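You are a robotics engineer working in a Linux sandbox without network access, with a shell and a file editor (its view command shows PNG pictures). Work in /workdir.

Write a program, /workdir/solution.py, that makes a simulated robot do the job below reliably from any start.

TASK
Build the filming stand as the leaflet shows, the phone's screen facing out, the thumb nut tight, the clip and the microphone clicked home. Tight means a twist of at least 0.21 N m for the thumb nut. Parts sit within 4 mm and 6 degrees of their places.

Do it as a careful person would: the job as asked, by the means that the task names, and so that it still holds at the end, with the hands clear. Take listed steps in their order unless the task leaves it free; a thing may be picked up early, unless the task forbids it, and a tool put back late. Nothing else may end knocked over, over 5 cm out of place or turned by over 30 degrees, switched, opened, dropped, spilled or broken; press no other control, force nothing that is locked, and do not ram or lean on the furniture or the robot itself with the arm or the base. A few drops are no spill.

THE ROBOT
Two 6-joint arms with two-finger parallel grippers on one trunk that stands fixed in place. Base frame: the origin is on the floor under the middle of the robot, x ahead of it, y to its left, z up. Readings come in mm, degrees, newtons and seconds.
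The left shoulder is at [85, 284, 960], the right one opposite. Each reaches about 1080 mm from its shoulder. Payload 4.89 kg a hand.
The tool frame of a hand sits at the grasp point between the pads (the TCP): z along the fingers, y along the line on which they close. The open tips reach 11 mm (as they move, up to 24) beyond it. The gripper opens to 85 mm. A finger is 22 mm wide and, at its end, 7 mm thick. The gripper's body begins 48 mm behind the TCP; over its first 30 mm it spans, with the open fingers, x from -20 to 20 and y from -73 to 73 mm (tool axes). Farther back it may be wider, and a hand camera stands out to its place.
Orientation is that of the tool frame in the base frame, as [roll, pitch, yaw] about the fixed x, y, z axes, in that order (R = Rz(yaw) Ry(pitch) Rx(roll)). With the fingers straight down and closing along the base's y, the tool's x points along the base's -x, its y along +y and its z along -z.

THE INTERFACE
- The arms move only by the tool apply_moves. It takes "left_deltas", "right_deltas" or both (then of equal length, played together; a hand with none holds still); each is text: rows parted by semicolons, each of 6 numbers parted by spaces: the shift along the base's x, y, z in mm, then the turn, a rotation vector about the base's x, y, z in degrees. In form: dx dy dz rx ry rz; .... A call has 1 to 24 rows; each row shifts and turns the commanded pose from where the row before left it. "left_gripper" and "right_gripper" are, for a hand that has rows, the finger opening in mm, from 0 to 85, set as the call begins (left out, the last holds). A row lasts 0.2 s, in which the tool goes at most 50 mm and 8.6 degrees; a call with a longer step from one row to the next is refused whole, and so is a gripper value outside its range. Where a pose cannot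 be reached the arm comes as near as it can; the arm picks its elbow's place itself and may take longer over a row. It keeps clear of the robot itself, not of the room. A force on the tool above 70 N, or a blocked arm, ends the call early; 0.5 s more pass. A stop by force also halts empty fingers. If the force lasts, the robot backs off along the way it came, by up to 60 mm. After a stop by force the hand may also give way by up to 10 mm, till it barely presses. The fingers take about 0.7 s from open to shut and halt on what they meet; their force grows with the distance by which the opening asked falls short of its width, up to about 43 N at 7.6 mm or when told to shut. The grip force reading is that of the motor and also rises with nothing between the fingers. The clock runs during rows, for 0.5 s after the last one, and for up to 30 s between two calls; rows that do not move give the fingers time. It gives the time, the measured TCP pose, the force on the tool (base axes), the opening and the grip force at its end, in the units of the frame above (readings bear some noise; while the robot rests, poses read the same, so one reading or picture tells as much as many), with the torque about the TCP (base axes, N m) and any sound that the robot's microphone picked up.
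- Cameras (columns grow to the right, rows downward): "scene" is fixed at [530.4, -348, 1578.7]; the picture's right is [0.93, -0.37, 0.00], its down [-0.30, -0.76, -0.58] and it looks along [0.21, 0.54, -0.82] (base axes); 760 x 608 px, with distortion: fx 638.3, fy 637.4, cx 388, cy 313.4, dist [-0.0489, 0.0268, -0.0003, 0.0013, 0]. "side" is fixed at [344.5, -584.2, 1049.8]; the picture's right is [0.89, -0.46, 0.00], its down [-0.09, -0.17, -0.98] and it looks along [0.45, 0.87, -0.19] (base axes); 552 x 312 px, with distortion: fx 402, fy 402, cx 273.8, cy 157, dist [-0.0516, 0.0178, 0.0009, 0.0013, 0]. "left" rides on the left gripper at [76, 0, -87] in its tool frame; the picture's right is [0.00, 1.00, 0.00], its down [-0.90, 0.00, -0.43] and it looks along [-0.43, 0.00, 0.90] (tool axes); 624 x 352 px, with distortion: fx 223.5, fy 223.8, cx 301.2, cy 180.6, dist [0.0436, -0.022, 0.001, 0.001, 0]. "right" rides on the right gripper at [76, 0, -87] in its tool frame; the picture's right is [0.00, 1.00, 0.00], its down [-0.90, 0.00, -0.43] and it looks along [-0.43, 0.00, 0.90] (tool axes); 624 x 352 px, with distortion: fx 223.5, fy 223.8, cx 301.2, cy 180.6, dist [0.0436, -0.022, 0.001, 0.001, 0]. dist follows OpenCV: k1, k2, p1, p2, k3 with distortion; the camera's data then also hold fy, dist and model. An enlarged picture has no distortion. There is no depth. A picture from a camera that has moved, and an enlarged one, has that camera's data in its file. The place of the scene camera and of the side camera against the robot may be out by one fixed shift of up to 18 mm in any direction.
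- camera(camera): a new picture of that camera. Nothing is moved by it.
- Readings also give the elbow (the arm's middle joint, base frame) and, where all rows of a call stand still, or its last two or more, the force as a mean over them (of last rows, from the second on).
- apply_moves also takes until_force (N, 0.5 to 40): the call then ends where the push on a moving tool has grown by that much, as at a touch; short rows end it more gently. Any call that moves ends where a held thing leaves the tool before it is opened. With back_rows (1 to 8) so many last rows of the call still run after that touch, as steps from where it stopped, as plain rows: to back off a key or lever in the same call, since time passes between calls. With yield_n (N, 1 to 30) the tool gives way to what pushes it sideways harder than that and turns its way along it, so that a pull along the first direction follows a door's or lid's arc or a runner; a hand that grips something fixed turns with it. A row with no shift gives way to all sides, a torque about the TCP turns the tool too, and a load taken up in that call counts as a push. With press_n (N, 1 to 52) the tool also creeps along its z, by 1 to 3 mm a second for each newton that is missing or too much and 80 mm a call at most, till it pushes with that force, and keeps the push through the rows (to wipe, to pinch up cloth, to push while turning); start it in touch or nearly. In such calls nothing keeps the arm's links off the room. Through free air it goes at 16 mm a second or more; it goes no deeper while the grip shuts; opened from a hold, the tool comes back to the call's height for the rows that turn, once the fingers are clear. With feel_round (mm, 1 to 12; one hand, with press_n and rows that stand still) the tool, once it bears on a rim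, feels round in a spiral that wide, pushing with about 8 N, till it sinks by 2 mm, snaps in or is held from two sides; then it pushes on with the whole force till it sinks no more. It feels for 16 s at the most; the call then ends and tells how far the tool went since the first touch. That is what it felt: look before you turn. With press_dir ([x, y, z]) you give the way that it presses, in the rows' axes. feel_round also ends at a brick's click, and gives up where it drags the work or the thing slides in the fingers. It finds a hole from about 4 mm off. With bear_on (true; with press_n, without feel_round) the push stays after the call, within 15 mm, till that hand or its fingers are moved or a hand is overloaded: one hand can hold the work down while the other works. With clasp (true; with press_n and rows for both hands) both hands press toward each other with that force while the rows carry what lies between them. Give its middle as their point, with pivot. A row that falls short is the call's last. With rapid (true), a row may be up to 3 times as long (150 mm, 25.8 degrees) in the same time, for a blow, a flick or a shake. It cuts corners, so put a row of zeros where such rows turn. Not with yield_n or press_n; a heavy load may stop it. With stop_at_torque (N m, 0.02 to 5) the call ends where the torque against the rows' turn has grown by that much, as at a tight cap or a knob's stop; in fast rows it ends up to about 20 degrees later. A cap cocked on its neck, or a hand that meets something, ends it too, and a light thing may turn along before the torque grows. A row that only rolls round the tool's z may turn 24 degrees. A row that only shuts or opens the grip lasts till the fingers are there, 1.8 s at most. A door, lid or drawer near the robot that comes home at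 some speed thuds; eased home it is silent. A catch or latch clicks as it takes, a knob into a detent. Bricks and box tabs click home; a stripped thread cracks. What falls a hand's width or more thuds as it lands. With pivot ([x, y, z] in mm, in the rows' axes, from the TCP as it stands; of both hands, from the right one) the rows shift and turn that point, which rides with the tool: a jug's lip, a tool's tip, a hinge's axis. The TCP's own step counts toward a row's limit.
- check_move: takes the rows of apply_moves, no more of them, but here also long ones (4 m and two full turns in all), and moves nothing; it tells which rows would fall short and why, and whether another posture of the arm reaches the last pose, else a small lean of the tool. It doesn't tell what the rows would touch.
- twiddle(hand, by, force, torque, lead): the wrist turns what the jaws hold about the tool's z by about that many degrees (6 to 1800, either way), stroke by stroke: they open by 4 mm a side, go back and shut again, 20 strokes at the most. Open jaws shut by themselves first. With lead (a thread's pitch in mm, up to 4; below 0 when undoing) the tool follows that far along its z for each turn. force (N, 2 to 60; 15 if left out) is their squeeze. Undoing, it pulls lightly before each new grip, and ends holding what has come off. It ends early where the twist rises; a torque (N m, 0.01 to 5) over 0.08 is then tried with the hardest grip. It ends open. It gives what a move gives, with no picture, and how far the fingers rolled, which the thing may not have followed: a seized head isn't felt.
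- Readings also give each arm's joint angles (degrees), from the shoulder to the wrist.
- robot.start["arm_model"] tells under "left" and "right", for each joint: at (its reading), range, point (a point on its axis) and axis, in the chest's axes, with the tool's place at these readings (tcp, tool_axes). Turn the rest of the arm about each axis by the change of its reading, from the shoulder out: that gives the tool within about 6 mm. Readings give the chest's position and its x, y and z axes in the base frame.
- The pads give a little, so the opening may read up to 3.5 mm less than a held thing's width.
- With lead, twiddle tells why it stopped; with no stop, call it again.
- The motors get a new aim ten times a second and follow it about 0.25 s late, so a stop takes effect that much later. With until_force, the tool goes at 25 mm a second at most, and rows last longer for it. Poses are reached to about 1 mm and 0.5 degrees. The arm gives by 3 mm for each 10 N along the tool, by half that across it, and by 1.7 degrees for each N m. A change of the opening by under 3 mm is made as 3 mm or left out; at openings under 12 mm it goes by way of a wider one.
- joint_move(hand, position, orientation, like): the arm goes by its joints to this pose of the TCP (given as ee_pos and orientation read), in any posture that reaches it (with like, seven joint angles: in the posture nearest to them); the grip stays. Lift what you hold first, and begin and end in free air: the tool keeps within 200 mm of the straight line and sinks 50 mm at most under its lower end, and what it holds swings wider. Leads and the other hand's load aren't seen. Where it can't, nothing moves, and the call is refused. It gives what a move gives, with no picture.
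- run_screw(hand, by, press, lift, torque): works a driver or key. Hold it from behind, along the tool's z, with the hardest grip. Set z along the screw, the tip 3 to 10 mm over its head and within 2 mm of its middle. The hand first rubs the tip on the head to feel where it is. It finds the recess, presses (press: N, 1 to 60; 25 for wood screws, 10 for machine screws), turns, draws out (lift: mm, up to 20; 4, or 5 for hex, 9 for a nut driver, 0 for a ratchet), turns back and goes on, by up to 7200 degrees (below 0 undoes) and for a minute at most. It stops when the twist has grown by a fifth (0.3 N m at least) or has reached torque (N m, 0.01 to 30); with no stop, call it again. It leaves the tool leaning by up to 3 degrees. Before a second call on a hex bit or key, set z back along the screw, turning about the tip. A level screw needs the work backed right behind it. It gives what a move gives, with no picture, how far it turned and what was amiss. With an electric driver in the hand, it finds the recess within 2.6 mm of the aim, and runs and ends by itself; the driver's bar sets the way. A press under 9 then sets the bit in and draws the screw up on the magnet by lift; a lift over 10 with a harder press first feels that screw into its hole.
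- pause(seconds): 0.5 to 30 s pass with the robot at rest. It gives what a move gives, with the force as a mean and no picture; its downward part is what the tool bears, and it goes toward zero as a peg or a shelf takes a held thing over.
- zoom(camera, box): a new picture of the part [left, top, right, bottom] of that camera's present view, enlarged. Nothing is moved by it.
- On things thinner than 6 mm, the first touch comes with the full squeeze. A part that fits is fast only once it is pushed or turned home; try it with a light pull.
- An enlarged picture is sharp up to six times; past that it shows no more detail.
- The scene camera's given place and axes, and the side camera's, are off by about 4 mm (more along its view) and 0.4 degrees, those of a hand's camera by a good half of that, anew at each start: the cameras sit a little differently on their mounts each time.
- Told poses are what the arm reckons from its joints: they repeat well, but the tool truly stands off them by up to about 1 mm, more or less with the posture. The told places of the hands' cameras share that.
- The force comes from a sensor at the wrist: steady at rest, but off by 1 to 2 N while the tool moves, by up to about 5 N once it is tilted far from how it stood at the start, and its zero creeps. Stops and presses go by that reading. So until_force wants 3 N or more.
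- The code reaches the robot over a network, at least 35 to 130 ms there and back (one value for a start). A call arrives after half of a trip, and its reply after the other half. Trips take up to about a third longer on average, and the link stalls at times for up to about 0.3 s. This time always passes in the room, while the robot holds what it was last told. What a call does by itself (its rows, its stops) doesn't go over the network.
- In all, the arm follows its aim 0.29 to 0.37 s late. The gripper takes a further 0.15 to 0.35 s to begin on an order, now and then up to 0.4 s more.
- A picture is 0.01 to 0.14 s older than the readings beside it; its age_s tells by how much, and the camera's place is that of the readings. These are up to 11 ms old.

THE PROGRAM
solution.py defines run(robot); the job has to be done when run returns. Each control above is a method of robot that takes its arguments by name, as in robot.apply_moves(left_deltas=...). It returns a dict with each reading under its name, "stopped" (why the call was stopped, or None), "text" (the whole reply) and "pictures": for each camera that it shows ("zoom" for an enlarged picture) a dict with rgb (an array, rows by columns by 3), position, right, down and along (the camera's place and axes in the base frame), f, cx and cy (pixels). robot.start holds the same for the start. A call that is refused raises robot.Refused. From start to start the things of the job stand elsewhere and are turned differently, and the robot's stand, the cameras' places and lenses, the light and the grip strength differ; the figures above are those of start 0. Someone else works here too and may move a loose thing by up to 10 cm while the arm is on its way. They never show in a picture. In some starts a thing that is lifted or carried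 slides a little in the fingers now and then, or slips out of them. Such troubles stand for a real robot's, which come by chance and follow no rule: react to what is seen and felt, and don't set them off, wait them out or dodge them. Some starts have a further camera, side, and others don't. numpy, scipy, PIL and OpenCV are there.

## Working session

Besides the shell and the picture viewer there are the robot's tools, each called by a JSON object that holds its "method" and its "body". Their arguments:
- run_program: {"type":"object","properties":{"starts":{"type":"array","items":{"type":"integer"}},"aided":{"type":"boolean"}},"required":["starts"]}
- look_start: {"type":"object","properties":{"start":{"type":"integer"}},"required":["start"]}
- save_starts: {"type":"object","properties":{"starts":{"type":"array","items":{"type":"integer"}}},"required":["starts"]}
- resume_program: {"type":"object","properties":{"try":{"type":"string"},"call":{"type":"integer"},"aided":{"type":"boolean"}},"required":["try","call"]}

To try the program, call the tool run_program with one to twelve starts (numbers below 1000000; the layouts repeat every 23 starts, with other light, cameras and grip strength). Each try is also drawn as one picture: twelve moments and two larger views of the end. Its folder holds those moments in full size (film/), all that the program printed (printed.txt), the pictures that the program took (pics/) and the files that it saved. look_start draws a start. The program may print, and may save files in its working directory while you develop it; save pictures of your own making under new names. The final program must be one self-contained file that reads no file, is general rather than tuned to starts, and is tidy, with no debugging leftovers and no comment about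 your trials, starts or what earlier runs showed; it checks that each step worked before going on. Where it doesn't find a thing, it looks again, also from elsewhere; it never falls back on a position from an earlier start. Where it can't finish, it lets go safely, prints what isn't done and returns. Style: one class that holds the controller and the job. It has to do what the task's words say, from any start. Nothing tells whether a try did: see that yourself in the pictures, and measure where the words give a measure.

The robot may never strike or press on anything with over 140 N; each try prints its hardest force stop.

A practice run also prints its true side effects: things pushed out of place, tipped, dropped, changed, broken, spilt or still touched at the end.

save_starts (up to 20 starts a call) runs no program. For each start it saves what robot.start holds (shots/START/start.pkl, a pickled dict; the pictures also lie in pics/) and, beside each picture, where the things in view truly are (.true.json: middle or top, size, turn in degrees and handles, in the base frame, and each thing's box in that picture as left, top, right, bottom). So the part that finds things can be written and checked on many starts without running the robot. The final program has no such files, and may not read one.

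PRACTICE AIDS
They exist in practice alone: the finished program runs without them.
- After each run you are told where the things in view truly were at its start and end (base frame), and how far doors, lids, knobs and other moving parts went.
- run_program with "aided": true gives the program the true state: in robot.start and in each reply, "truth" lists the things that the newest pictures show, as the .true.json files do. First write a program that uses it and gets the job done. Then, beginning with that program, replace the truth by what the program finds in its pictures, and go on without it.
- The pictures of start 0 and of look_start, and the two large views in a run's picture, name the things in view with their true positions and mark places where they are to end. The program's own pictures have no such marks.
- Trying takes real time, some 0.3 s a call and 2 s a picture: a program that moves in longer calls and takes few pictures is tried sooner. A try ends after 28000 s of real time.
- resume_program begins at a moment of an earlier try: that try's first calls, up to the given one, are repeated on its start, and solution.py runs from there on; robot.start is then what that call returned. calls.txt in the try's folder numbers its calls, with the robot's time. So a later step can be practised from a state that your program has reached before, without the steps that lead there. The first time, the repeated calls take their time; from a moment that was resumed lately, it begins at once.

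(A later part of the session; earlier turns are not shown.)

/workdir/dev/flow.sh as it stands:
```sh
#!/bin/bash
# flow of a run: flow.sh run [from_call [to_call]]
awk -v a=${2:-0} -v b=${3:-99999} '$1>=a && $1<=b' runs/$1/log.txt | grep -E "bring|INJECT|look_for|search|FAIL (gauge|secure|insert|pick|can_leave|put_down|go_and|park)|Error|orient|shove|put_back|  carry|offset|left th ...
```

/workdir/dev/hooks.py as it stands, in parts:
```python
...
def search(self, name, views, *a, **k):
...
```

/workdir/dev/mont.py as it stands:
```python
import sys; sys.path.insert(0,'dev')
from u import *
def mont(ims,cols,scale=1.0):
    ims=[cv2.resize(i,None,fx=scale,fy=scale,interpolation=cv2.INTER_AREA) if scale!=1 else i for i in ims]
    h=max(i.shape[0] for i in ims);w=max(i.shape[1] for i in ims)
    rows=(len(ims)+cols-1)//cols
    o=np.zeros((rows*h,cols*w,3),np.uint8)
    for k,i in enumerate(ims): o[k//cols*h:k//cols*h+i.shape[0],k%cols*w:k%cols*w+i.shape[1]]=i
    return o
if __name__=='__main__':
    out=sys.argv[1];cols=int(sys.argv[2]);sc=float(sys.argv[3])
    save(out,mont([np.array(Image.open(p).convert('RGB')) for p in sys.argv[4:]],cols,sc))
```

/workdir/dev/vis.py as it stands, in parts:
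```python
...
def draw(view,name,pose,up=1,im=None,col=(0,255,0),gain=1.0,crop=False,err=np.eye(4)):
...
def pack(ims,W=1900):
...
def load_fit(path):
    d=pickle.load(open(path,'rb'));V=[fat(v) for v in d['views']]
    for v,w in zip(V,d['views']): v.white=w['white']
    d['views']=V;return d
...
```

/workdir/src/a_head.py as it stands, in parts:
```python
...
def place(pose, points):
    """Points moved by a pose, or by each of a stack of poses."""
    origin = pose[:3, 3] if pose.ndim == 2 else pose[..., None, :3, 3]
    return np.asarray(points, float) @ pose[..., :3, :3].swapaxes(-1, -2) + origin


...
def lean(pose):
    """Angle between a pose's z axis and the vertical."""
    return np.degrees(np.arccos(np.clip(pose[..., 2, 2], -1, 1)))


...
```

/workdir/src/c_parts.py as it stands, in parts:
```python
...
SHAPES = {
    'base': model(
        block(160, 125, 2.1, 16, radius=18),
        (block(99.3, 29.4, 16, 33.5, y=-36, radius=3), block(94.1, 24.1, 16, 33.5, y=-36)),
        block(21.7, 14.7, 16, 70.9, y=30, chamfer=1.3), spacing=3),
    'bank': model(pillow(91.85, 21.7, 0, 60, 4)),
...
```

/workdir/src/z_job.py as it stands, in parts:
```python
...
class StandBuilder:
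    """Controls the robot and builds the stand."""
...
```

```bash
cd /workdir; cat src/d_fit.py; cat src/a_head.py | head -30
```

```text
# ---------------------------------------------------------------- fitting models to pictures

def make_view(source, picture, camera, centres, radii, things):
    """A picture with its camera's pose, the things known then and the depth of the robot in it."""
    rgb = picture['rgb']
    view = SimpleNamespace(
        source=source, rgb=rgb, tone=cv2.GaussianBlur(rgb.astype(np.float32), (0, 0), 0.8), camera=camera,
        f=picture['f'], centre=np.array([picture['cx'], picture['cy']]), size=np.array(rgb.shape[1::-1]),
        cover=np.full(rgb.shape[:2], 1e6, np.float32), things=things, maps={}, white=None)
    rays, angles = centres - camera[:3, 3], np.radians(np.arange(0, 360, 30))[:, None]
    across = unit(np.cross(rays, camera[:3, 1] + 0.01))[:, None]
    rims = np.cos(angles) * across + np.sin(angles) * np.cross(unit(rays)[:, None], across)
    pixels, depths = project(view, centres[:, None] + (1.05 * radii[:, None, None] + 2) * rims)
    for i in np.argsort(-depths.mean(1)):
        if np.linalg.norm(rays[i]) > radii[i] and depths[i].max() > 20:
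            cv2.fillConvexPoly(view.cover, contour(pixels[i]), float(depths[i].mean()))
    return view


def contour(pixels):
    return cv2.convexHull(pixels.clip(-3e4, 3e4).round().astype(np.int32))


def project(view, points):
    """Pixels and depths of points given in the robot's frame."""
    local = place(inverse(view.camera), points)
    depth = np.maximum(local[..., 2], 1.0)
    return view.centre + view.f * local[..., :2] / depth[..., None], depth


def picture_spots(lens, local):
    """Where points in a camera's frame lie in its plain picture, as fractions of the picture's size."""
    flat = local[..., :2] / local[..., 2:].clip(1)
    square = (flat ** 2).sum(-1, keepdims=True).clip(None, 2.5)
    pixels = flat * (1 + square * (lens['dist'][0] + square * lens['dist'][1])) * lens['f'] + (lens['cx'], lens['cy'])
    return pixels / lens['rgb'].shape[1::-1]


def sample(image, pixels):
    """Values of an image at the nearest pixels."""
    return image[(pixels[..., 1] + 0.5).clip(0, image.shape[0] - 1).astype(int),
                 (pixels[..., 0] + 0.5).clip(0, image.shape[1] - 1).astype(int)]


def unblocked(points, eye, things):
    """Which points none of the named things hides from the eye."""
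    seen = np.ones(len(points), bool)
    for name, pose in things.items():
        back = inverse(pose)
        seen[seen] = ~hidden(SHAPES[name], place(back, points[seen]), place(back, eye), -0.3)
    return seen


def without(things, *names):
    return {name: pose for name, pose in things.items() if name not in names}


def in_sight(view, points):
    """Which points lie in the picture and aren't hidden by the robot."""
    pixels, depth = project(view, points)
    return ((pixels > 3) & (pixels < view.size - 4)).all(-1) & (depth < sample(view.cover, pixels))


def edge_candidates(name, pose, view, reach):
    """The picture's edges within reach (mm) of each visible sample of a model's edges."""
    shape, eye = SHAPES[name], view.camera[:3, 3]
    index = visible(shape, place(inverse(pose), eye))
    points = place(pose, shape.point[index])
    pixels, depth = project(view, points)
    along = project(view, points + shape.tangent[index] @ pose[:3, :3].T)[0] - pixels
    keep = in_sight(view, points) & (np.linalg.norm(along, axis=1) > 0.25 * view.f / depth)
    keep[keep] = unblocked(points[keep], eye, without(view.things, name))
    if keep.sum() < 5:
        return None
    index, pixels, along, scale = index[keep], pixels[keep], unit(along[keep]), view.f / depth[keep]
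    normal = along[:, ::-1] * [1, -1]
    half = int(np.clip(reach * np.median(scale), 3, 45)) + 2
    steps = np.arange(-half, half + 1)
    profile = 0
    for aside in (-2, 0, 2):
        line = ((pixels + aside * along)[:, None] + steps[:, None] * normal[:, None]).astype(np.float32)
        profile += cv2.remap(view.tone, line[..., 0], line[..., 1], cv2.INTER_CUBIC,
                             borderMode=cv2.BORDER_REPLICATE) / 3
    slope = np.sqrt(((profile[:, 2:] - profile[:, :-2]) ** 2).mean(2)) / 2
    before, here, after = slope[:, :-2], slope[:, 1:-1], slope[:, 2:]
    contrast = here / (profile[:, 2:-2].mean(2) + 25)
    peaks = np.where((here > before) & (here >= after), contrast, 0)
    offset = steps[2:-2] + 0.5 * (before - after) / np.minimum(before - 2 * here + after, -1e-9)
    best = np.argsort(-peaks, axis=1)[:, :6]
    peaks, offset = np.take_along_axis(peaks, best, 1), np.take_along_axis(offset, best, 1)
    floor = 0.008 + 2.0 * np.percentile(contrast, 25)
    strength = peaks ** 3 / (peaks ** 3 + floor ** 3) * (peaks / peaks[:, :1].clip(1e-6)) ** 0.3
    return SimpleNamespace(view=view, points=shape.point[index], length=shape.weight[index], normal=normal,
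                           scale=scale, strength=strength,
                           found=(pixels * normal).sum(1)[:, None] + offset.clip(-half, half))


def edge_pull(match, in_camera, blur):
    """Per sample: gap to its edge (mm), its weight and the way (camera frame) that closes it."""
    view, local = match.view, place(in_camera, match.points)
    flat = local[:, :2] / local[:, 2:]
    gaps = (match.found - ((view.centre + view.f * flat) * match.normal).sum(1)[:, None])
    gaps /= match.scale[:, None]
    likely = match.strength * np.exp(-0.5 * (gaps / np.maximum(blur, 0.7 / match.scale[:, None])) ** 2)
    total = likely.sum(1)
    share = match.length / max(match.length.sum(), 40) * total / (total + 0.25)
    return SimpleNamespace(gap=(likely * gaps).sum(1) / (total + 1e-9), local=local, support=likely.max(1),
                           way=np.c_[match.normal, -(match.normal * flat).sum(1)],
                           weight=share / (0.04 ** 2 + (0.08 / match.scale) ** 2))


def guess(name, pose, spread, views, pivot=None):
    """A pose to be refined in some views.

    spread: how far it may be off, as shifts along and turns about the axes of the frame
    pivot (by default the robot's axes at the part's middle).
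    """
    pivot = shift(*place(pose, SHAPES[name].middle)) if pivot is None else pivot
    return SimpleNamespace(name=name, first=rigid(pose), pose=pose, spread=spread, views=views, pivot=rigid(pivot),
                           support=0.0, seen=0.0)


def fit(guesses, mounts=None, reach=2.5):
    """Moves the guesses till their models' edges lie on those in their views.

    mounts tells for each camera how far its pose may be off; the errors found are returned.
    Each guess gets its pose, its change, the doubt that remains, the number of edge samples
    in sight and the share of them that the pictures support.
    """
    sources = sorted({view.source for item in guesses for view in item.views})
    spreads = [item.spread for item in guesses] + [(mounts or {}).get(s, [1e-4] * 6) for s in sources]
    prior = np.concatenate(spreads, dtype=float) ** -2
    state, normal = np.zeros((len(spreads), 6)), np.diag(prior)
    errors = {source: np.eye(4) for source in sources}

    def in_camera(item, view):
        return inverse(view.camera @ errors[view.source]) @ item.pose

    for span in (reach, min(reach, 1.2)):
        matches = [(i, edge_candidates(item.name, view.camera @ in_camera(item, view), view, span + 0.5))
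                   for i, item in enumerate(guesses) for view in item.views]
        for blur in np.geomspace(span / 2, 0.2, 9):
            normal, pull, tally = np.diag(prior), -prior * state.ravel(), np.zeros((len(guesses), 2))
            for i, match in matches:
                if match is None:
                    continue
                item, view = guesses[i], match.view
                edge = edge_pull(match, in_camera(item, view), blur)
                to_pivot = inverse(item.pivot) @ view.camera @ errors[view.source]
                way = edge.way @ to_pivot[:3, :3].T
                slope = np.c_[way, np.radians(np.cross(place(to_pivot, edge.local) - state[i, :3], way)),
                              -edge.way, -np.radians(np.cross(edge.local, edge.way))]
                columns = np.r_[6 * i + np.arange(6), 6 * (len(guesses) + sources.index(view.source)) + np.arange(6)]
                normal[np.ix_(columns, columns)] += slope.T @ (slope * edge.weight[:, None])
                pull[columns] += slope.T @ (edge.weight * edge.gap)
                tally[i] += edge.support @ match.length, match.length.sum()
            state += np.linalg.solve(normal, pull).reshape(-1, 6)
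            errors = dict(zip(sources, map(from_twist, state[len(guesses):])))
            for item, change, (supported, seen) in zip(guesses, state, tally):
                item.pose = item.pivot @ from_twist(change) @ inverse(item.pivot) @ item.first
                item.change, item.support, item.seen = change, supported / max(seen, 1), seen
    for item, doubt in zip(guesses, np.sqrt(np.diag(np.linalg.inv(normal))).reshape(-1, 6)):
        item.doubt = doubt
    return errors


def stitch(tiles):
    """One picture from overlapping enlargements of the four quarters of a view."""
    f = np.mean([tile['f'] for tile in tiles])
    spans = np.array([[-tile['cx'], -tile['cy'], tile['rgb'].shape[1] - tile['cx'] - 1,
                       tile['rgb'].shape[0] - tile['cy'] - 1] for tile in tiles])
    spans *= np.array([f / tile['f'] for tile in tiles])[:, None]
    low = np.sort(spans[:, :2], axis=0)[1]
    size = tuple((np.sort(spans[:, 2:], axis=0)[-2] - low).astype(int))
    total, weights = 0, 0
    for tile, span in zip(tiles, spans):
        warp = np.c_[np.eye(2) * f / tile['f'], span[:2] - low]
        ramp = np.outer(*(np.bartlett(n) + 1e-3 for n in tile['rgb'].shape[:2])) ** 4
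        weight = cv2.warpAffine(ramp, warp, size)[..., None] + 1e-30
        total += weight * cv2.warpAffine(tile['rgb'], warp, size, flags=cv2.INTER_CUBIC,
                                         borderMode=cv2.BORDER_REPLICATE)
        weights += weight
    return dict(rgb=(total / weights).round().astype(np.uint8), f=f, cx=-low[0], cy=-low[1])
"""Builds the filming stand of the leaflet with a two-armed robot.

Parts are found by fitting edge models to camera pictures. Every grasp and path is
planned against a model of the room, and every step is measured before the next one.
Units are millimetres, degrees and newtons; poses are 4x4 matrices.
"""
from itertools import islice, product
from types import SimpleNamespace

import cv2
import numpy as np
from scipy.spatial import ConvexHull
from scipy.spatial.transform import Rotation


# ---------------------------------------------------------------- rigid motions

def turn(axis, degrees):
    """Pose (or stack of poses) that turns about the x, y or z axis."""
    i, j = {'x': (1, 2), 'y': (2, 0), 'z': (0, 1)}[axis]
    c, s = np.cos(np.radians(degrees)), np.sin(np.radians(degrees))
    pose = np.tile(np.eye(4), np.shape(degrees) + (1, 1))
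    pose[..., i, i], pose[..., i, j], pose[..., j, i], pose[..., j, j] = c, -s, s, c
    return pose


def shift(x=0.0, y=0.0, z=0.0):
    origin = np.stack(np.broadcast_arrays(x, y, z), -1)
    return frame(np.eye(3), origin)
```

```bash
cd /workdir/dev; cat > t26.py <<'E'
from vis import *
# t26.py run n,n,n : search results drawn into their views (first 2 views each)
ims=[]
for a in sys.argv[1:]:
  r,ns=a.split(':')
  for k in ns.split(','):
    d=load_fit(f'/workdir/runs/{r}/search{int(k):03d}.pkl');b=StandBuilder.__new__(StandBuilder);b.table=d['table'];b.things=d['things'];n=d['name']
    t=time.time();p,s=b.search(n,d['views'],*d['a'],**d['k']);T=d['truth'].get(n)
    print(r,k,n,'%.2f'%s,None if p is None else ((place(p,SHAPES[n].middle)-T['centre']).round(1),'lean %.0f/%s'%(lean(p),T['tilt'])),'%.0fs'%(time.time()-t),[v.source for v in d['views']])
    for v in d['views'][:3]:
        im=draw(v,n,p) if p is not None else v.rgb
        ims.append(cv2.resize(im,None,fx=300/im.shape[0],fy=300/im.shape[0],interpolation=cv2.INTER_AREA))
cv2.imwrite('o.png',pack(ims,1620)[...,::-1])
E
OMP_NUM_THREADS=1 python t26.py 022_start33:26,30,44
```

```text
022_start33 26 phone 0.36 (array([  6.8, -46.4, -32.2]), 'lean 94/0') 2s ['right', 'right', 'scene']
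022_start33 30 phone 0.66 (array([-264. , -399.6,   -0.5]), 'lean 137/0') 1s ['right']
022_start33 44 phone 0.63 (array([546.2,  35.6, -31.8]), 'lean 89/0') 2s ['right', 'left', 'scene']
```

View /workdir/dev/o.png

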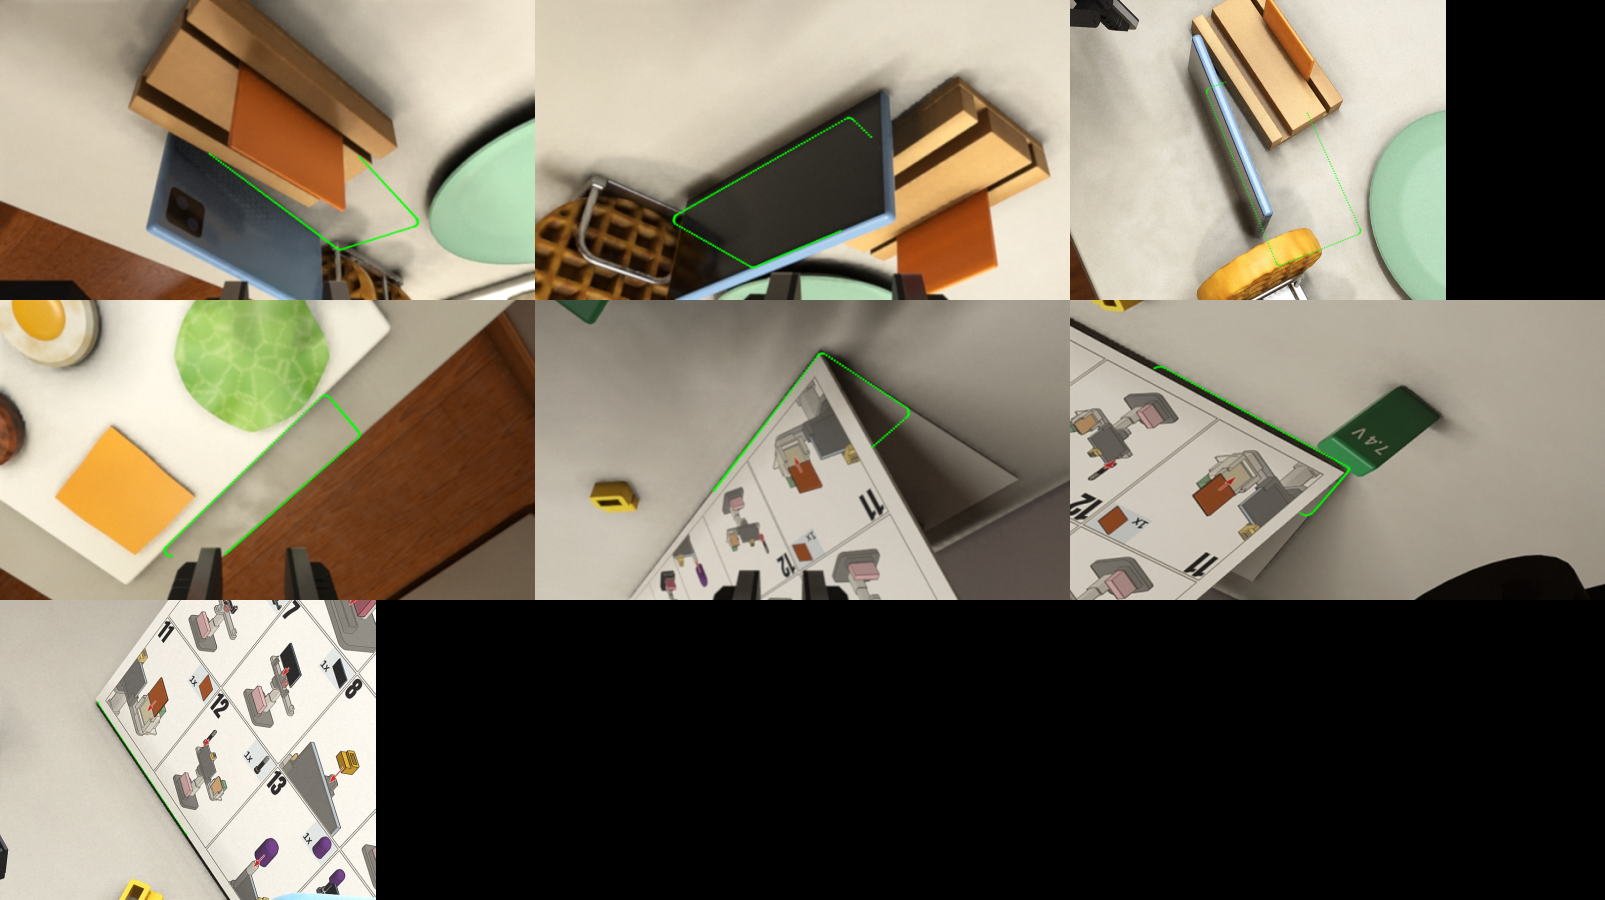

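```bash
cd /workdir; dev/flow.sh 022_start23 0 | grep -A28 "INJECTED DROP nut" | head -50; echo; dev/flow.sh 022_start33 868 | head -40
```

```text
 199 498 340 INJECTED DROP nut
 200 498 340 FAIL put_down -> False 
 203 502 346 look_for nut [899.5 92.6 965.6]
 217 516 352 search17 sightings nut 0.68 (([923.4, 42.7, 739.8]), 'err [-0.6 -0.3 0.3] yaw -0.0 tilt 0.0/0') [924.0, 43.0, 748.0]
 222 523 360 search18 confirm nut 0.69 (([923.7, 42.5, 739.8]), 'err [-0.3 -0.5 0.3] yaw 0.0 tilt 0.0/0') [924.0, 43.0, 748.0]
 222 528 360 bring bar
 222 528 360 carry <bar left #25 seat>
 251 577 408 offset bar -> [-0.1 -0.1 0.1 -0. 0. 0.4] 
 251 577 408 bring nut
 251 580 408 shove nut
 251 586 408 Error gave up the nut is out of reach
 251 586 408 bring cradle
 251 586 408 carry <cradle left #14 seat>
 285 645 462 offset cradle -> [ 0.1 -0.1 -0.4 1.1 0. 0.2] 
 285 645 462 bring phone
 285 645 462 carry <phone right #49 seat>
 302 677 496 INJECTED DROP phone
 306 683 506 look_for phone [ 763.8 -107.7 1027.6]
 320 732 514 search28 sightings phone 0.41 (([ 798.6, -149. , 746. ]), 'err [ 59.7 -15.6 6.4] yaw -11.2 tilt 0.7/0') [739.0, -133.0, 77
 325 758 549 search29 confirm phone 0.42 (([ 801.8, -109.9, 744.3]), 'err [ 29.7 10.6 -29.7] yaw 0.6 tilt 88.3/0') [739.0, -133.0, 775.
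 334 846 554 search30 sightings phone 0.53 (([1145.5, 12.5, 746.7]), 'err [404.4 110.3 -30.4] yaw -113.3 tilt 93.3/0') [739.0, -133.0, 
 339 869 591 search31 confirm phone 0.59 (([1142. , -57.6, 741.9]), 'err [405.5 110.6 -33.2] yaw 66.0 tilt 90.2/0') [739.0, -133.0, 775
 339 869 591 orient phone True
 347 883 610 shove phone
 347 885 610 Error gave up the phone is out of reach
 347 885 610 bring clip
 347 885 610 carry <clip left #72 seat>
 394 975 679 offset clip -> [-0.2 -0. 0.5 -0.3 -0.2 0.1] 
 394 975 679 bring light

 868 2813 1814 FAIL pick_up <mic right #61 seat> -> False 
 868 2821 1814 carry <mic right #84 seat>
 872 2827 1823 FAIL pick_up <mic right #84 seat> -> False 
 872 2834 1823 carry <mic right #12 [ 457.1 -943.3]>
 876 2840 1831 FAIL pick_up <mic right #12 [ 457.1 -943.3]> -> False 
 876 2847 1831 carry <mic right #37 [ 457.1 -943.3]>
 880 2853 1840 FAIL pick_up <mic right #37 [ 457.1 -943.3]> -> False 
 880 2861 1840 carry <mic right #10 [ 457.1 -943.3]>
 896 2891 1872 INJECTED DROP mic
 897 2892 1873 FAIL put_down -> False 
 900 2895 1878 look_for mic [ 787.8 -177.7 977.3]
 914 2914 1885 search89 sightings mic 0.68 (([ 763.2, -166. , 753.8]), 'err [-0.3 1. 0. ] yaw 0.0 tilt 93.8/94') [797.0, -142.0, 751.0]
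 919 2925 1896 search90 confirm mic 0.66 (([ 763.1, -166.3, 754. ]), 'err [-0.4 0.7 0.2] yaw -0.0 tilt 93.9/94') [797.0, -142.0, 751.0]
 919 2934 1896 carry <mic right #10 [ 457.1 -943.3]>
 942 2972 1938 carry <mic right #17 seat>
 981 3045 1991 offset mic -> [ 0.5 -0.2 0.6 0.4 0.1 0.3] 
 981 3045 1991 bring foam
 981 3046 1991 carry <foam right #24 seat>
 992 3063 2008 >> apply_moves grip stopped in row 4 (right hand): the held thing left the tool
1016 3115 2051 offset foam -> [-2.7 -3.7 4.5 3.1 0.6 -1. ] 
1016 3115 2051 press_down <foam right #24 seat>
1042 3176 2093 offset foam -> None 
1042 3176 2093 FAIL secure <foam right #24 seat> -> False 
1042 3176 2093 look_for foam [ 560.3 -692.8 1050.7]
1056 3193 2101 search108 sightings foam 0.24 (([ 738.1, -855. , 752.9]), 'err [ 167.6 -154.9 -211. ] yaw -0.0 tilt 25.7/21') [572.0, -6
1065 3207 2110 search109 sightings foam 0.25 (([ 738.8, -855.3, 751.6]), 'err [ 169.1 -154.8 -212.5] yaw -0.0 tilt 27.3/21') [572.0, -6
1074 3223 2116 search110 sightings foam 0.25 (([ 738.8, -855.3, 751.6]), 'err [ 169.1 -154.8 -212.5] yaw -0.0 tilt 27.3/21') [572.0, -6
1084 3239 2128 search111 sightings foam 0.00 [572.0, -690.0, 985.0]
1094 3253 2137 search112 sightings foam 0.00 [572.0, -690.0, 985.0]
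1103 3267 2143 search113 sightings foam 0.21 (([ 763.8, -703.7, 775.1]), 'err [ 206.9 4.3 -209.2] yaw 0.0 tilt 88.3/21') [572.0, -690.0
1112 3285 2153 search114 sightings foam 0.22 (([ 763.6, -703.5, 775.3]), 'err [ 206.7 4.5 -209. ] yaw -0.0 tilt 88.4/21') [572.0, -690.
1112 3285 2153 Error gave up the foam is nowhere to be seen
1115 3292 2162 VERDICT bank 1 pole 1 bar 1 nut 1 cradle 1 phone 328 clip 2 light 1 battery 1 filter 1 mic 3 foam 20
```

```bash
cd /workdir; dev/flow.sh 022_start25 0 | grep -A22 "INJECTED DROP cradle" | head -50; echo; dev/flow.sh 022_start26 0 | grep -B3 -A8 "INJECTED DROP" | head -70
```

```text
 220 603 483 INJECTED DROP cradle
 224 607 489 look_for cradle [ 546.6 -786.9 1049.1]
 238 699 496 search21 sightings cradle 0.30 (([ 360.4, -671.9, 827.7]), 'err [-11. 74.8 0.6] yaw -165.1 tilt 137.8/48') [399.0, -723.0,
 247 962 532 search22 sightings cradle 0.48 (([ 234.4, -1329.2, 817.1]), 'err [-201.3 -645.9 30.6] yaw 25.0 tilt 89.5/48') [399.0, -723
 250 988 573 search23 confirm cradle 0.33 (([ 231.6, -1376.9, 827.3]), 'err [-196.4 -632.6 -0.1] yaw -68.9 tilt 138.3/48') [399.0, -723
 260 1083 581 search24 sightings cradle 0.29 (([ 400. , -710. , 827.9]), 'err [-22.6 -13. -0.2] yaw 20.6 tilt 139.5/48') [399.0, -723.0
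 269 1296 615 search25 sightings cradle 0.54 (([ -116. , -1002.3, 820.6]), 'err [-551.9 -318.6 29.6] yaw -154.8 tilt 94.2/48') [399.0, 
 272 1321 651 search26 confirm cradle 0.29 (([ -89.5, -980.8, 839.4]), 'err [-457.3 -229.8 18.3] yaw -153.2 tilt 129.2/48') [399.0, -72
 282 1661 663 search27 sightings cradle 0.51 (([ -116.3, -1005.5, 817. ]), 'err [-556.5 -317.6 30.4] yaw 30.0 tilt 89.6/48') [399.0, -7
 285 1684 703 search28 confirm cradle 0.12 (([ -97.1, -1010. , 756.9]), 'err [-531.8 -326.5 -39.7] yaw 121.9 tilt 100.2/48') [399.0, -7
 295 2003 712 search29 sightings cradle 0.46 (([ -116.6, -1005.8, 816.8]), 'err [-556.8 -317.8 30.2] yaw 33.9 tilt 89.5/48') [399.0, -7
 299 2029 750 search30 confirm cradle 0.25 (([-101.1, -984.3, 769.9]), 'err [-493.4 -257.9 36.4] yaw 25.0 tilt 8.0/48') [399.0, -723.0,
 308 2260 758 search31 sightings cradle 0.44 (([-114.1, -996. , 818.6]), 'err [-554.1 -308.3 31.5] yaw 123.6 tilt 90.1/48') [399.0, -72
 310 2279 794 search32 confirm cradle 0.14 (([ -102.8, -1060.6, 772.5]), 'err [-465.4 -298.9 -25.1] yaw 118.9 tilt 101.3/48') [399.0, -
 310 2279 794 Error gave up the cradle is nowhere to be seen
 310 2279 794 bring light
 310 2280 794 carry <light right #8 seat>
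 331 2307 829 INJECTED DROP light
 335 2312 835 look_for light [ 717.1 -352.1 1017.2]
 349 2491 843 search34 sightings light 0.30 (([ 659.4, -165.4, 778. ]), 'err [ 593.3 -731.4 751.2] yaw 22.6 tilt 89.6/90') [92.0, 540.0
 358 2767 878 search35 sightings light 0.35 (([ 551. , -672.1, 758.9]), 'err [ 482.2 -1195.1 754.7] yaw -150.3 tilt 51.6/90') [92.0, 54
 362 2800 913 search36 confirm light 0.30 (([ 589.4, -652.9, 762.2]), 'err [ 490.5 -1183.3 769.9] yaw 119.3 tilt 18.8/90') [92.0, 540.0
 371 2987 925 search37 sightings light 0.45 (([ 619.4, -852.6, 787.1]), 'err [ 548.3 -1416.2 741.3] yaw 36.5 tilt 120.8/90') [92.0, 540

 36 237 62 carry <base left #12 [806.7 43.1]>
 64 282 119 bring bank
 64 282 119 carry <bank right #24 seat>
 82 306 151 INJECTED DROP bank
 86 311 160 look_for bank [ 687.5 -196.7 1003.1]
 100 322 166 search4 sightings bank 0.22 (([ 781. , -417. , 749.8]), 'err [ 234.5 -173.9 739.9] yaw -84.0 tilt 87.9/90') [545.0, -273.0
 109 333 171 search5 sightings bank 0.31 (([1074.7, -96.1, 799.1]), 'err [530.1 177. 758.1] yaw 7.9 tilt 179.2/90') [545.0, -273.0, 11.
 118 345 180 search6 sightings bank 0.34 (([1077.4, -94.4, 797.4]), 'err [532.7 176.4 756.5] yaw 0.5 tilt 175.9/90') [545.0, -273.0, 11
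 124 355 193 search7 confirm bank 0.32 (([1084.8, -97. , 794.8]), 'err [538.2 172.7 754. ] yaw -6.4 tilt 173.0/90') [545.0, -273.0, 11.
 133 366 198 search8 sightings bank 0.33 (([ 909.5, -567.3, 748.9]), 'err [ 394.2 -291. 740.1] yaw 15.1 tilt 85.8/90') [545.0, -273.0, 
 136 372 207 search9 confirm bank 0.24 (([ 945.7, -521. , 747.8]), 'err [ 400.6 -274. 751.7] yaw -81.0 tilt 60.2/90') [545.0, -273.0, 1
 145 385 213 search10 sightings bank 0.33 (([ 909.5, -567.3, 748.9]), 'err [ 394.2 -291. 740.1] yaw 15.1 tilt 85.8/90') [545.0, -273.0,
--
 166 413 235 bring pole
 166 414 235 carry <pole left #23 seat>
 195 456 283 offset pole -> [-0.1 -0.2 0.1 0.1 -0.1 0.1] 
 211 481 313 INJECTED DROP nut
 212 482 314 FAIL put_down -> False 
 215 485 319 look_for nut [ 926.5 -124.8 956.9]
 229 496 325 search19 sightings nut 0.33 (([1082.9, -94.9, 776.8]), 'err [-256.6 426.3 28.3] yaw -0.0 tilt 40.0/90') [1345.0, -521.0, 7
 233 502 332 search20 confirm nut 0.31 (([1100.1, -71.6, 766. ]), 'err [-239.5 449.1 17.5] yaw -0.0 tilt 40.0/90') [1345.0, -521.0, 755
 242 512 336 search21 sightings nut 0.40 (([ 977.9, -544. , 749.6]), 'err [-365.7 -26.3 2.4] yaw -0.0 tilt 24.8/90') [1345.0, -521.0, 7
 244 518 345 search22 confirm nut 0.35 (([ 946.6, -555.2, 751.2]), 'err [-391. -34.2 0.4] yaw 0.0 tilt 60.6/90') [1345.0, -521.0, 755.0
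 253 529 349 search23 sightings nut 0.42 (([ 970.5, -531.5, 744.2]), 'err [-374.2 -13.3 -2.8] yaw 0.0 tilt 19.2/90') [1345.0, -521.0, 7
 257 536 358 search24 confirm nut 0.32 (([ 965.8, -543.9, 742.4]), 'err [-378. -24.6 -4.4] yaw -0.0 tilt 14.1/90') [1345.0, -521.0, 755
--
 339 672 452 search36 sightings nut 0.59 (([1349.3, -514.7, 756.3]), 'err [-1.8 0.3 1.2] yaw -0.0 tilt 91.0/90') [1345.0, -521.0, 755.0
 343 682 465 search37 confirm nut 0.65 (([1349.1, -514.5, 756.2]), 'err [-1.9 0.6 1. ] yaw 0.0 tilt 91.1/90') [1345.0, -521.0, 755.0]
 343 682 465 FAIL pick_up <nut right #18 [718.7 360.8]> -> False 
 387 752 537 INJECTED DROP battery
 388 755 540 FAIL put_down -> False 
 391 758 546 look_for battery [909.1 405.6 984.1]
 405 780 553 search41 sightings battery 0.79 (([1029.8, 535.5, 749.1]), 'err [-0.7 -0.6 -0.9] yaw -0.4 tilt 89.9/90') [1007.0, 551.0, 7
 409 791 562 search42 confirm battery 0.81 (([1029.7, 534.6, 749.8]), 'err [-0.9 -1.6 -0.2] yaw -0.2 tilt 90.0/90') [1007.0, 551.0, 750
 409 791 562 orient battery True
 410 800 562 bring bar
 410 800 562 carry <bar left #25 seat>
 440 855 608 offset bar -> [ 0.3 -0.1 0. -0.1 0. 0.1] 
--
 480 925 669 offset cradle -> [ 0.1 0. -0.1 0.8 -0. 0. ] 
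 480 925 669 bring phone
 480 925 669 carry <phone right #49 seat>
 499 954 701 INJECTED DROP phone
 503 960 709 look_for phone [ 838.3 -155.1 968.7]
 517 1016 717 search52 sightings phone 0.64 (([ 724.7, -120. , 742.2]), 'err [-0.1 -0.9 -0.1] yaw -179.6 tilt 87.3/90') [760.0, -117.0,
 522 1042 751 search53 confirm phone 0.60 (([ 724.3, -120.5, 742.7]), 'err [-0.5 -1.6 0.4] yaw -179.8 tilt 87.2/90') [760.0, -117.0, 74
 522 1042 751 orient phone True
 524 1047 756 carry <phone right #93 [ 833.9 -144.7]>
 554 1094 806 carry <phone right #16 [ 837.8 -181.1]>
 582 1139 851 carry <phone right #49 seat>
 615 1199 901 offset phone -> [ 1.9 2.2 1.6 -3.1 -0.4 -0. ] 
```

```bash
cd /workdir; awk '$1>=860 && $1<=896' runs/022_start33/log.txt | sed -e 's/; the commanded pose.*//' -e 's/  */ /g' | cut -c1-170 | head -40; echo; awk '$1>=981 && $1<=1042' runs/022_start33/log.txt | sed -e 's/; the commanded pose.*//' -e 's/  */ /g' | cut -c1-170
```

```text
 862 2791 1795 fit87 filter lrsr sup 0.53/190 [ 0.1 -0. -0.2 0.4 -0.4 1.7] err [ 0.5 -1.1 -0.4] yaw 2.2 tilt 0.6/3
 862 2791 1795 fit87 light lrsr sup 0.57/1629 [ 0.2 -0.5 0.1 0.2 0. -0.6] err [1.1 0.2 0.6] yaw -0.1 tilt 0.5/1
 862 2791 1795 offset filter -> [ 0.6 -0.2 -0.3 0.5 -0.2 2.3] 
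 862 2791 1795 bring mic
 862 2800 1795 carry <mic right #61 seat>
 862 2801 1795 FAIL go_and_watch left -> False 
 866 2812 1811 >> apply_moves follow right hand out of reach, approached as far as the arm can: row 2 (row 2: the arm would meet the robot's body; short by 10.0 mm and 0.
 866 2812 1812 FAIL travel right -> False 
 868 2813 1813 >> apply_moves follow right hand out of reach, approached as far as the arm can: row 1 (row 1: the arm would meet the robot's body; short by 21.0 mm and 0.
 868 2813 1814 FAIL travel right -> False 
 868 2813 1814 FAIL reach right -> False 
 868 2813 1814 FAIL pick_up <mic right #61 seat> -> False 
 868 2813 1814 FAIL carry -> False 
 868 2821 1814 carry <mic right #84 seat>
 870 2826 1820 >> apply_moves follow right hand out of reach, approached as far as the arm can: row 1 (row 1: the arm would meet the robot's body; short by 21.0 mm and 0.
 870 2826 1821 FAIL travel right -> False 
 872 2827 1822 >> apply_moves follow right hand out of reach, approached as far as the arm can: row 1 (row 1: the arm would meet the robot's body; short by 21.0 mm and 0.
 872 2827 1823 FAIL travel right -> False 
 872 2827 1823 FAIL reach right -> False 
 872 2827 1823 FAIL pick_up <mic right #84 seat> -> False 
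 872 2827 1823 FAIL carry -> False 
 872 2834 1823 carry <mic right #12 [ 457.1 -943.3]>
 874 2838 1829 >> apply_moves follow right hand out of reach, approached as far as the arm can: row 1 (row 1: the arm would meet the robot's body; short by 21.0 mm and 0.
 874 2838 1830 FAIL travel right -> False 
 876 2840 1830 >> apply_moves follow right hand out of reach, approached as far as the arm can: row 1 (row 1: the arm would meet the robot's body; short by 21.0 mm and 0.
 876 2840 1831 FAIL travel right -> False 
 876 2840 1831 FAIL reach right -> False 
 876 2840 1831 FAIL pick_up <mic right #12 [ 457.1 -943.3]> -> False 
 876 2840 1831 FAIL carry -> False 
 876 2847 1831 carry <mic right #37 [ 457.1 -943.3]>
 878 2851 1837 >> apply_moves follow right hand out of reach, approached as far as the arm can: row 1 (row 1: the arm would meet the robot's body; short by 21.0 mm and 0.
 878 2851 1838 FAIL travel right -> False 
 880 2853 1839 >> apply_moves follow right hand out of reach, approached as far as the arm can: row 1 (row 1: the arm would meet the robot's body; short by 21.0 mm and 0.
 880 2853 1840 FAIL travel right -> False 
 880 2853 1840 FAIL reach right -> False 
 880 2853 1840 FAIL pick_up <mic right #37 [ 457.1 -943.3]> -> False 
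 880 2853 1840 FAIL carry -> False 
 880 2861 1840 carry <mic right #10 [ 457.1 -943.3]>
 886 2875 1856 fit88 mic lrs sup 0.61/329 [ 0.6 0.7 -0.3 0.1 0.2 -0.2] err [-0.3 0.4 -0.6] yaw 0.0 tilt 94.1/95
 888 2878 1856 check mic old 0.65 new 0.65 merit 0.63 d 1

 981 3045 1991 fit96 mic rs sup 0.66/445 [-0.5 -0. 0.7 0.2 0.4 0.4] err [-0.3 0.5 0.7] yaw -0.0 tilt 0.4/0
 981 3045 1991 fit96 bar rs sup 0.75/250 [ 0.5 -0.9 0.1 -0.1 -0.3 0.1] err [ 0.4 -0.2 0.9] yaw 0.0 tilt 0.4/0
 981 3045 1991 offset mic -> [ 0.5 -0.2 0.6 0.4 0.1 0.3] 
 981 3045 1991 bring foam
 981 3046 1991 carry <foam right #24 seat>
 987 3057 2004 fit97 foam lrs sup 0.76/271 [-0.7 -0.8 0. 0. -0. 0.2] err [ 0.3 -0.2 0.6] yaw 0.0 tilt 0.0/0
 989 3059 2004 check foam old 0.75 new 0.75 merit 0.69 d 0
 992 3063 2008 >> apply_moves grip stopped in row 4 (right hand): the held thing left the tool
 994 3067 2014 pick_up <foam right #24 seat> -> True F [-0.4 -0.7 1.9] w 32.0/0
 997 3079 2023 fit98 foam r sup 0.62/63 [ -1.1 0.1 17.7 0.3 -13.3 0.1] RIVAL err [ -3.8 -2.1 -17.7] yaw -0.0 tilt 13.1/0
 997 3079 2023 fit98 mic r sup 0.59/125 [ 0.6 -0.6 0.1 -0.3 -0.2 -0. ] err [ 0.1 -0.1 0.1] yaw -0.0 tilt 0.4/0
1000 3085 2027 fit99 foam r sup 0.75/49 [-5.4 0.3 -2.1 0.3 7.3 -0.1] RIVAL err [ -1.2 -1.6 -17.4] yaw 0.0 tilt 7.4/13
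1000 3085 2027 fit99 mic rr sup 0.57/175 [-0. -0.1 0.2 -0.2 0. 0. ] err [ 0.1 -0.2 0.3] yaw -0.0 tilt 0.5/0
1007 3100 2038 lower -> -3.42 F [ 0.3 -1. 0.7] w 32.4/0
1010 3105 2041 fit100 foam r sup 0.47/72 [-2.6 -3. 4.5 3.2 0.5 -1.1] RIVAL err [ -3.3 -1. -14.6] yaw -0.0 tilt 3.4/24
1010 3105 2041 fit100 mic r sup 0.53/29 [-0.7 -0.4 -0. -0. 0.1 -0.1] err [ 0.4 -0.6 0.3] yaw 0.0 tilt 0.5/0
1012 3108 2045 fit101 foam rr sup 0.30/166 [-1.3 -1.4 -0.1 2.9 -0. 1.2] err [ -5.3 -1.3 -19.1] yaw 0.0 tilt 2.9/24
1012 3108 2045 fit101 mic rr sup 0.76/46 [-0.5 -0.7 -0.4 0.1 -0.2 -6.4] RIVAL err [ 0.6 -1. -0.1] yaw 0.0 tilt 0.6/0
1014 3112 2048 fit102 foam rrr sup 0.21/264 [ 0.2 -0.6 -0.5 3.1 -2.4 -1.3] err [ -6.1 -1.4 -19.6] yaw -0.0 tilt 3.7/24
1014 3112 2048 fit102 mic rrr sup 0.75/70 [-0.3 0.3 -0.1 0.1 0. -0.1] err [0.8 0.1 0.2] yaw -0.0 tilt 0.4/0
1016 3115 2051 fit103 foam rrrr sup 0.19/347 [-0.2 -0.8 -1.3 2.9 -2.3 -1.2] err [ -5.8 -1.6 -20.4] yaw 0.0 tilt 3.4/24
1016 3115 2051 fit103 mic rrrr sup 0.78/94 [ 0.1 0.3 -0.6 0. 0. -0.9] err [ 1.2 0.1 -0.2] yaw -0.0 tilt 0.5/0
1016 3115 2051 offset foam -> [-2.7 -3.7 4.5 3.1 0.6 -1. ] 
1016 3115 2051 press_down <foam right #24 seat>
1020 3127 2060 >> apply_moves follow stopped in row 11 (right hand): touch
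1029 3146 2072 ease [-0.6 -0.6 27. ] 
1035 3157 2076 fit104 foam rs sup 0.27/155 [-1. 0.1 1.7 3.9 -0.7 -0.3] err [ -5.2 -2.9 -16.4] yaw -0.0 tilt 4.0/21
1035 3157 2076 fit104 mic rs sup 0.73/151 [-0.1 -0.5 0.3 0.2 0. 0.3] err [ 0. -0.6 0.6] yaw -0.0 tilt 0.4/0
1037 3163 2081 fit105 foam rsr sup 0.24/244 [-0.8 -0. 1.1 2.5 -0.6 -0.3] err [ -5.6 -3.1 -17. ] yaw -0.0 tilt 2.5/21
1037 3163 2081 fit105 mic rsr sup 0.71/188 [-0.3 -0.5 0.1 0.2 0.2 0.6] err [-0.2 -0.6 0.4] yaw -0.0 tilt 0.3/0
1040 3170 2088 fit106 foam rsrr sup 0.19/332 [-0.5 0.6 0.3 3.8 -0.6 -0.7] err [ -5.9 -2.9 -17.8] yaw -0.0 tilt 3.9/21
1040 3170 2088 fit106 mic rsrr sup 0.74/230 [-0.1 -0.3 -0.6 -0. 0.1 0.3] err [-0.1 -0.5 -0.3] yaw -0.0 tilt 0.5/0
1042 3176 2093 fit107 foam rsrrr sup 0.18/421 [-0.1 1. 0. 4.8 -1.1 -0.5] err [ -6. -2.7 -18.1] yaw 0.0 tilt 4.9/21
1042 3176 2093 fit107 mic rsrrr sup 0.76/244 [ 0. -0.1 -0.7 -0. 0.2 -1.1] err [ 0. -0.3 -0.4] yaw -0.0 tilt 0.5/0
1042 3176 2093 offset foam -> None 
1042 3176 2093 FAIL secure <foam right #24 seat> -> False 
1042 3176 2093 look_for foam [ 560.3 -692.8 1050.7]
```

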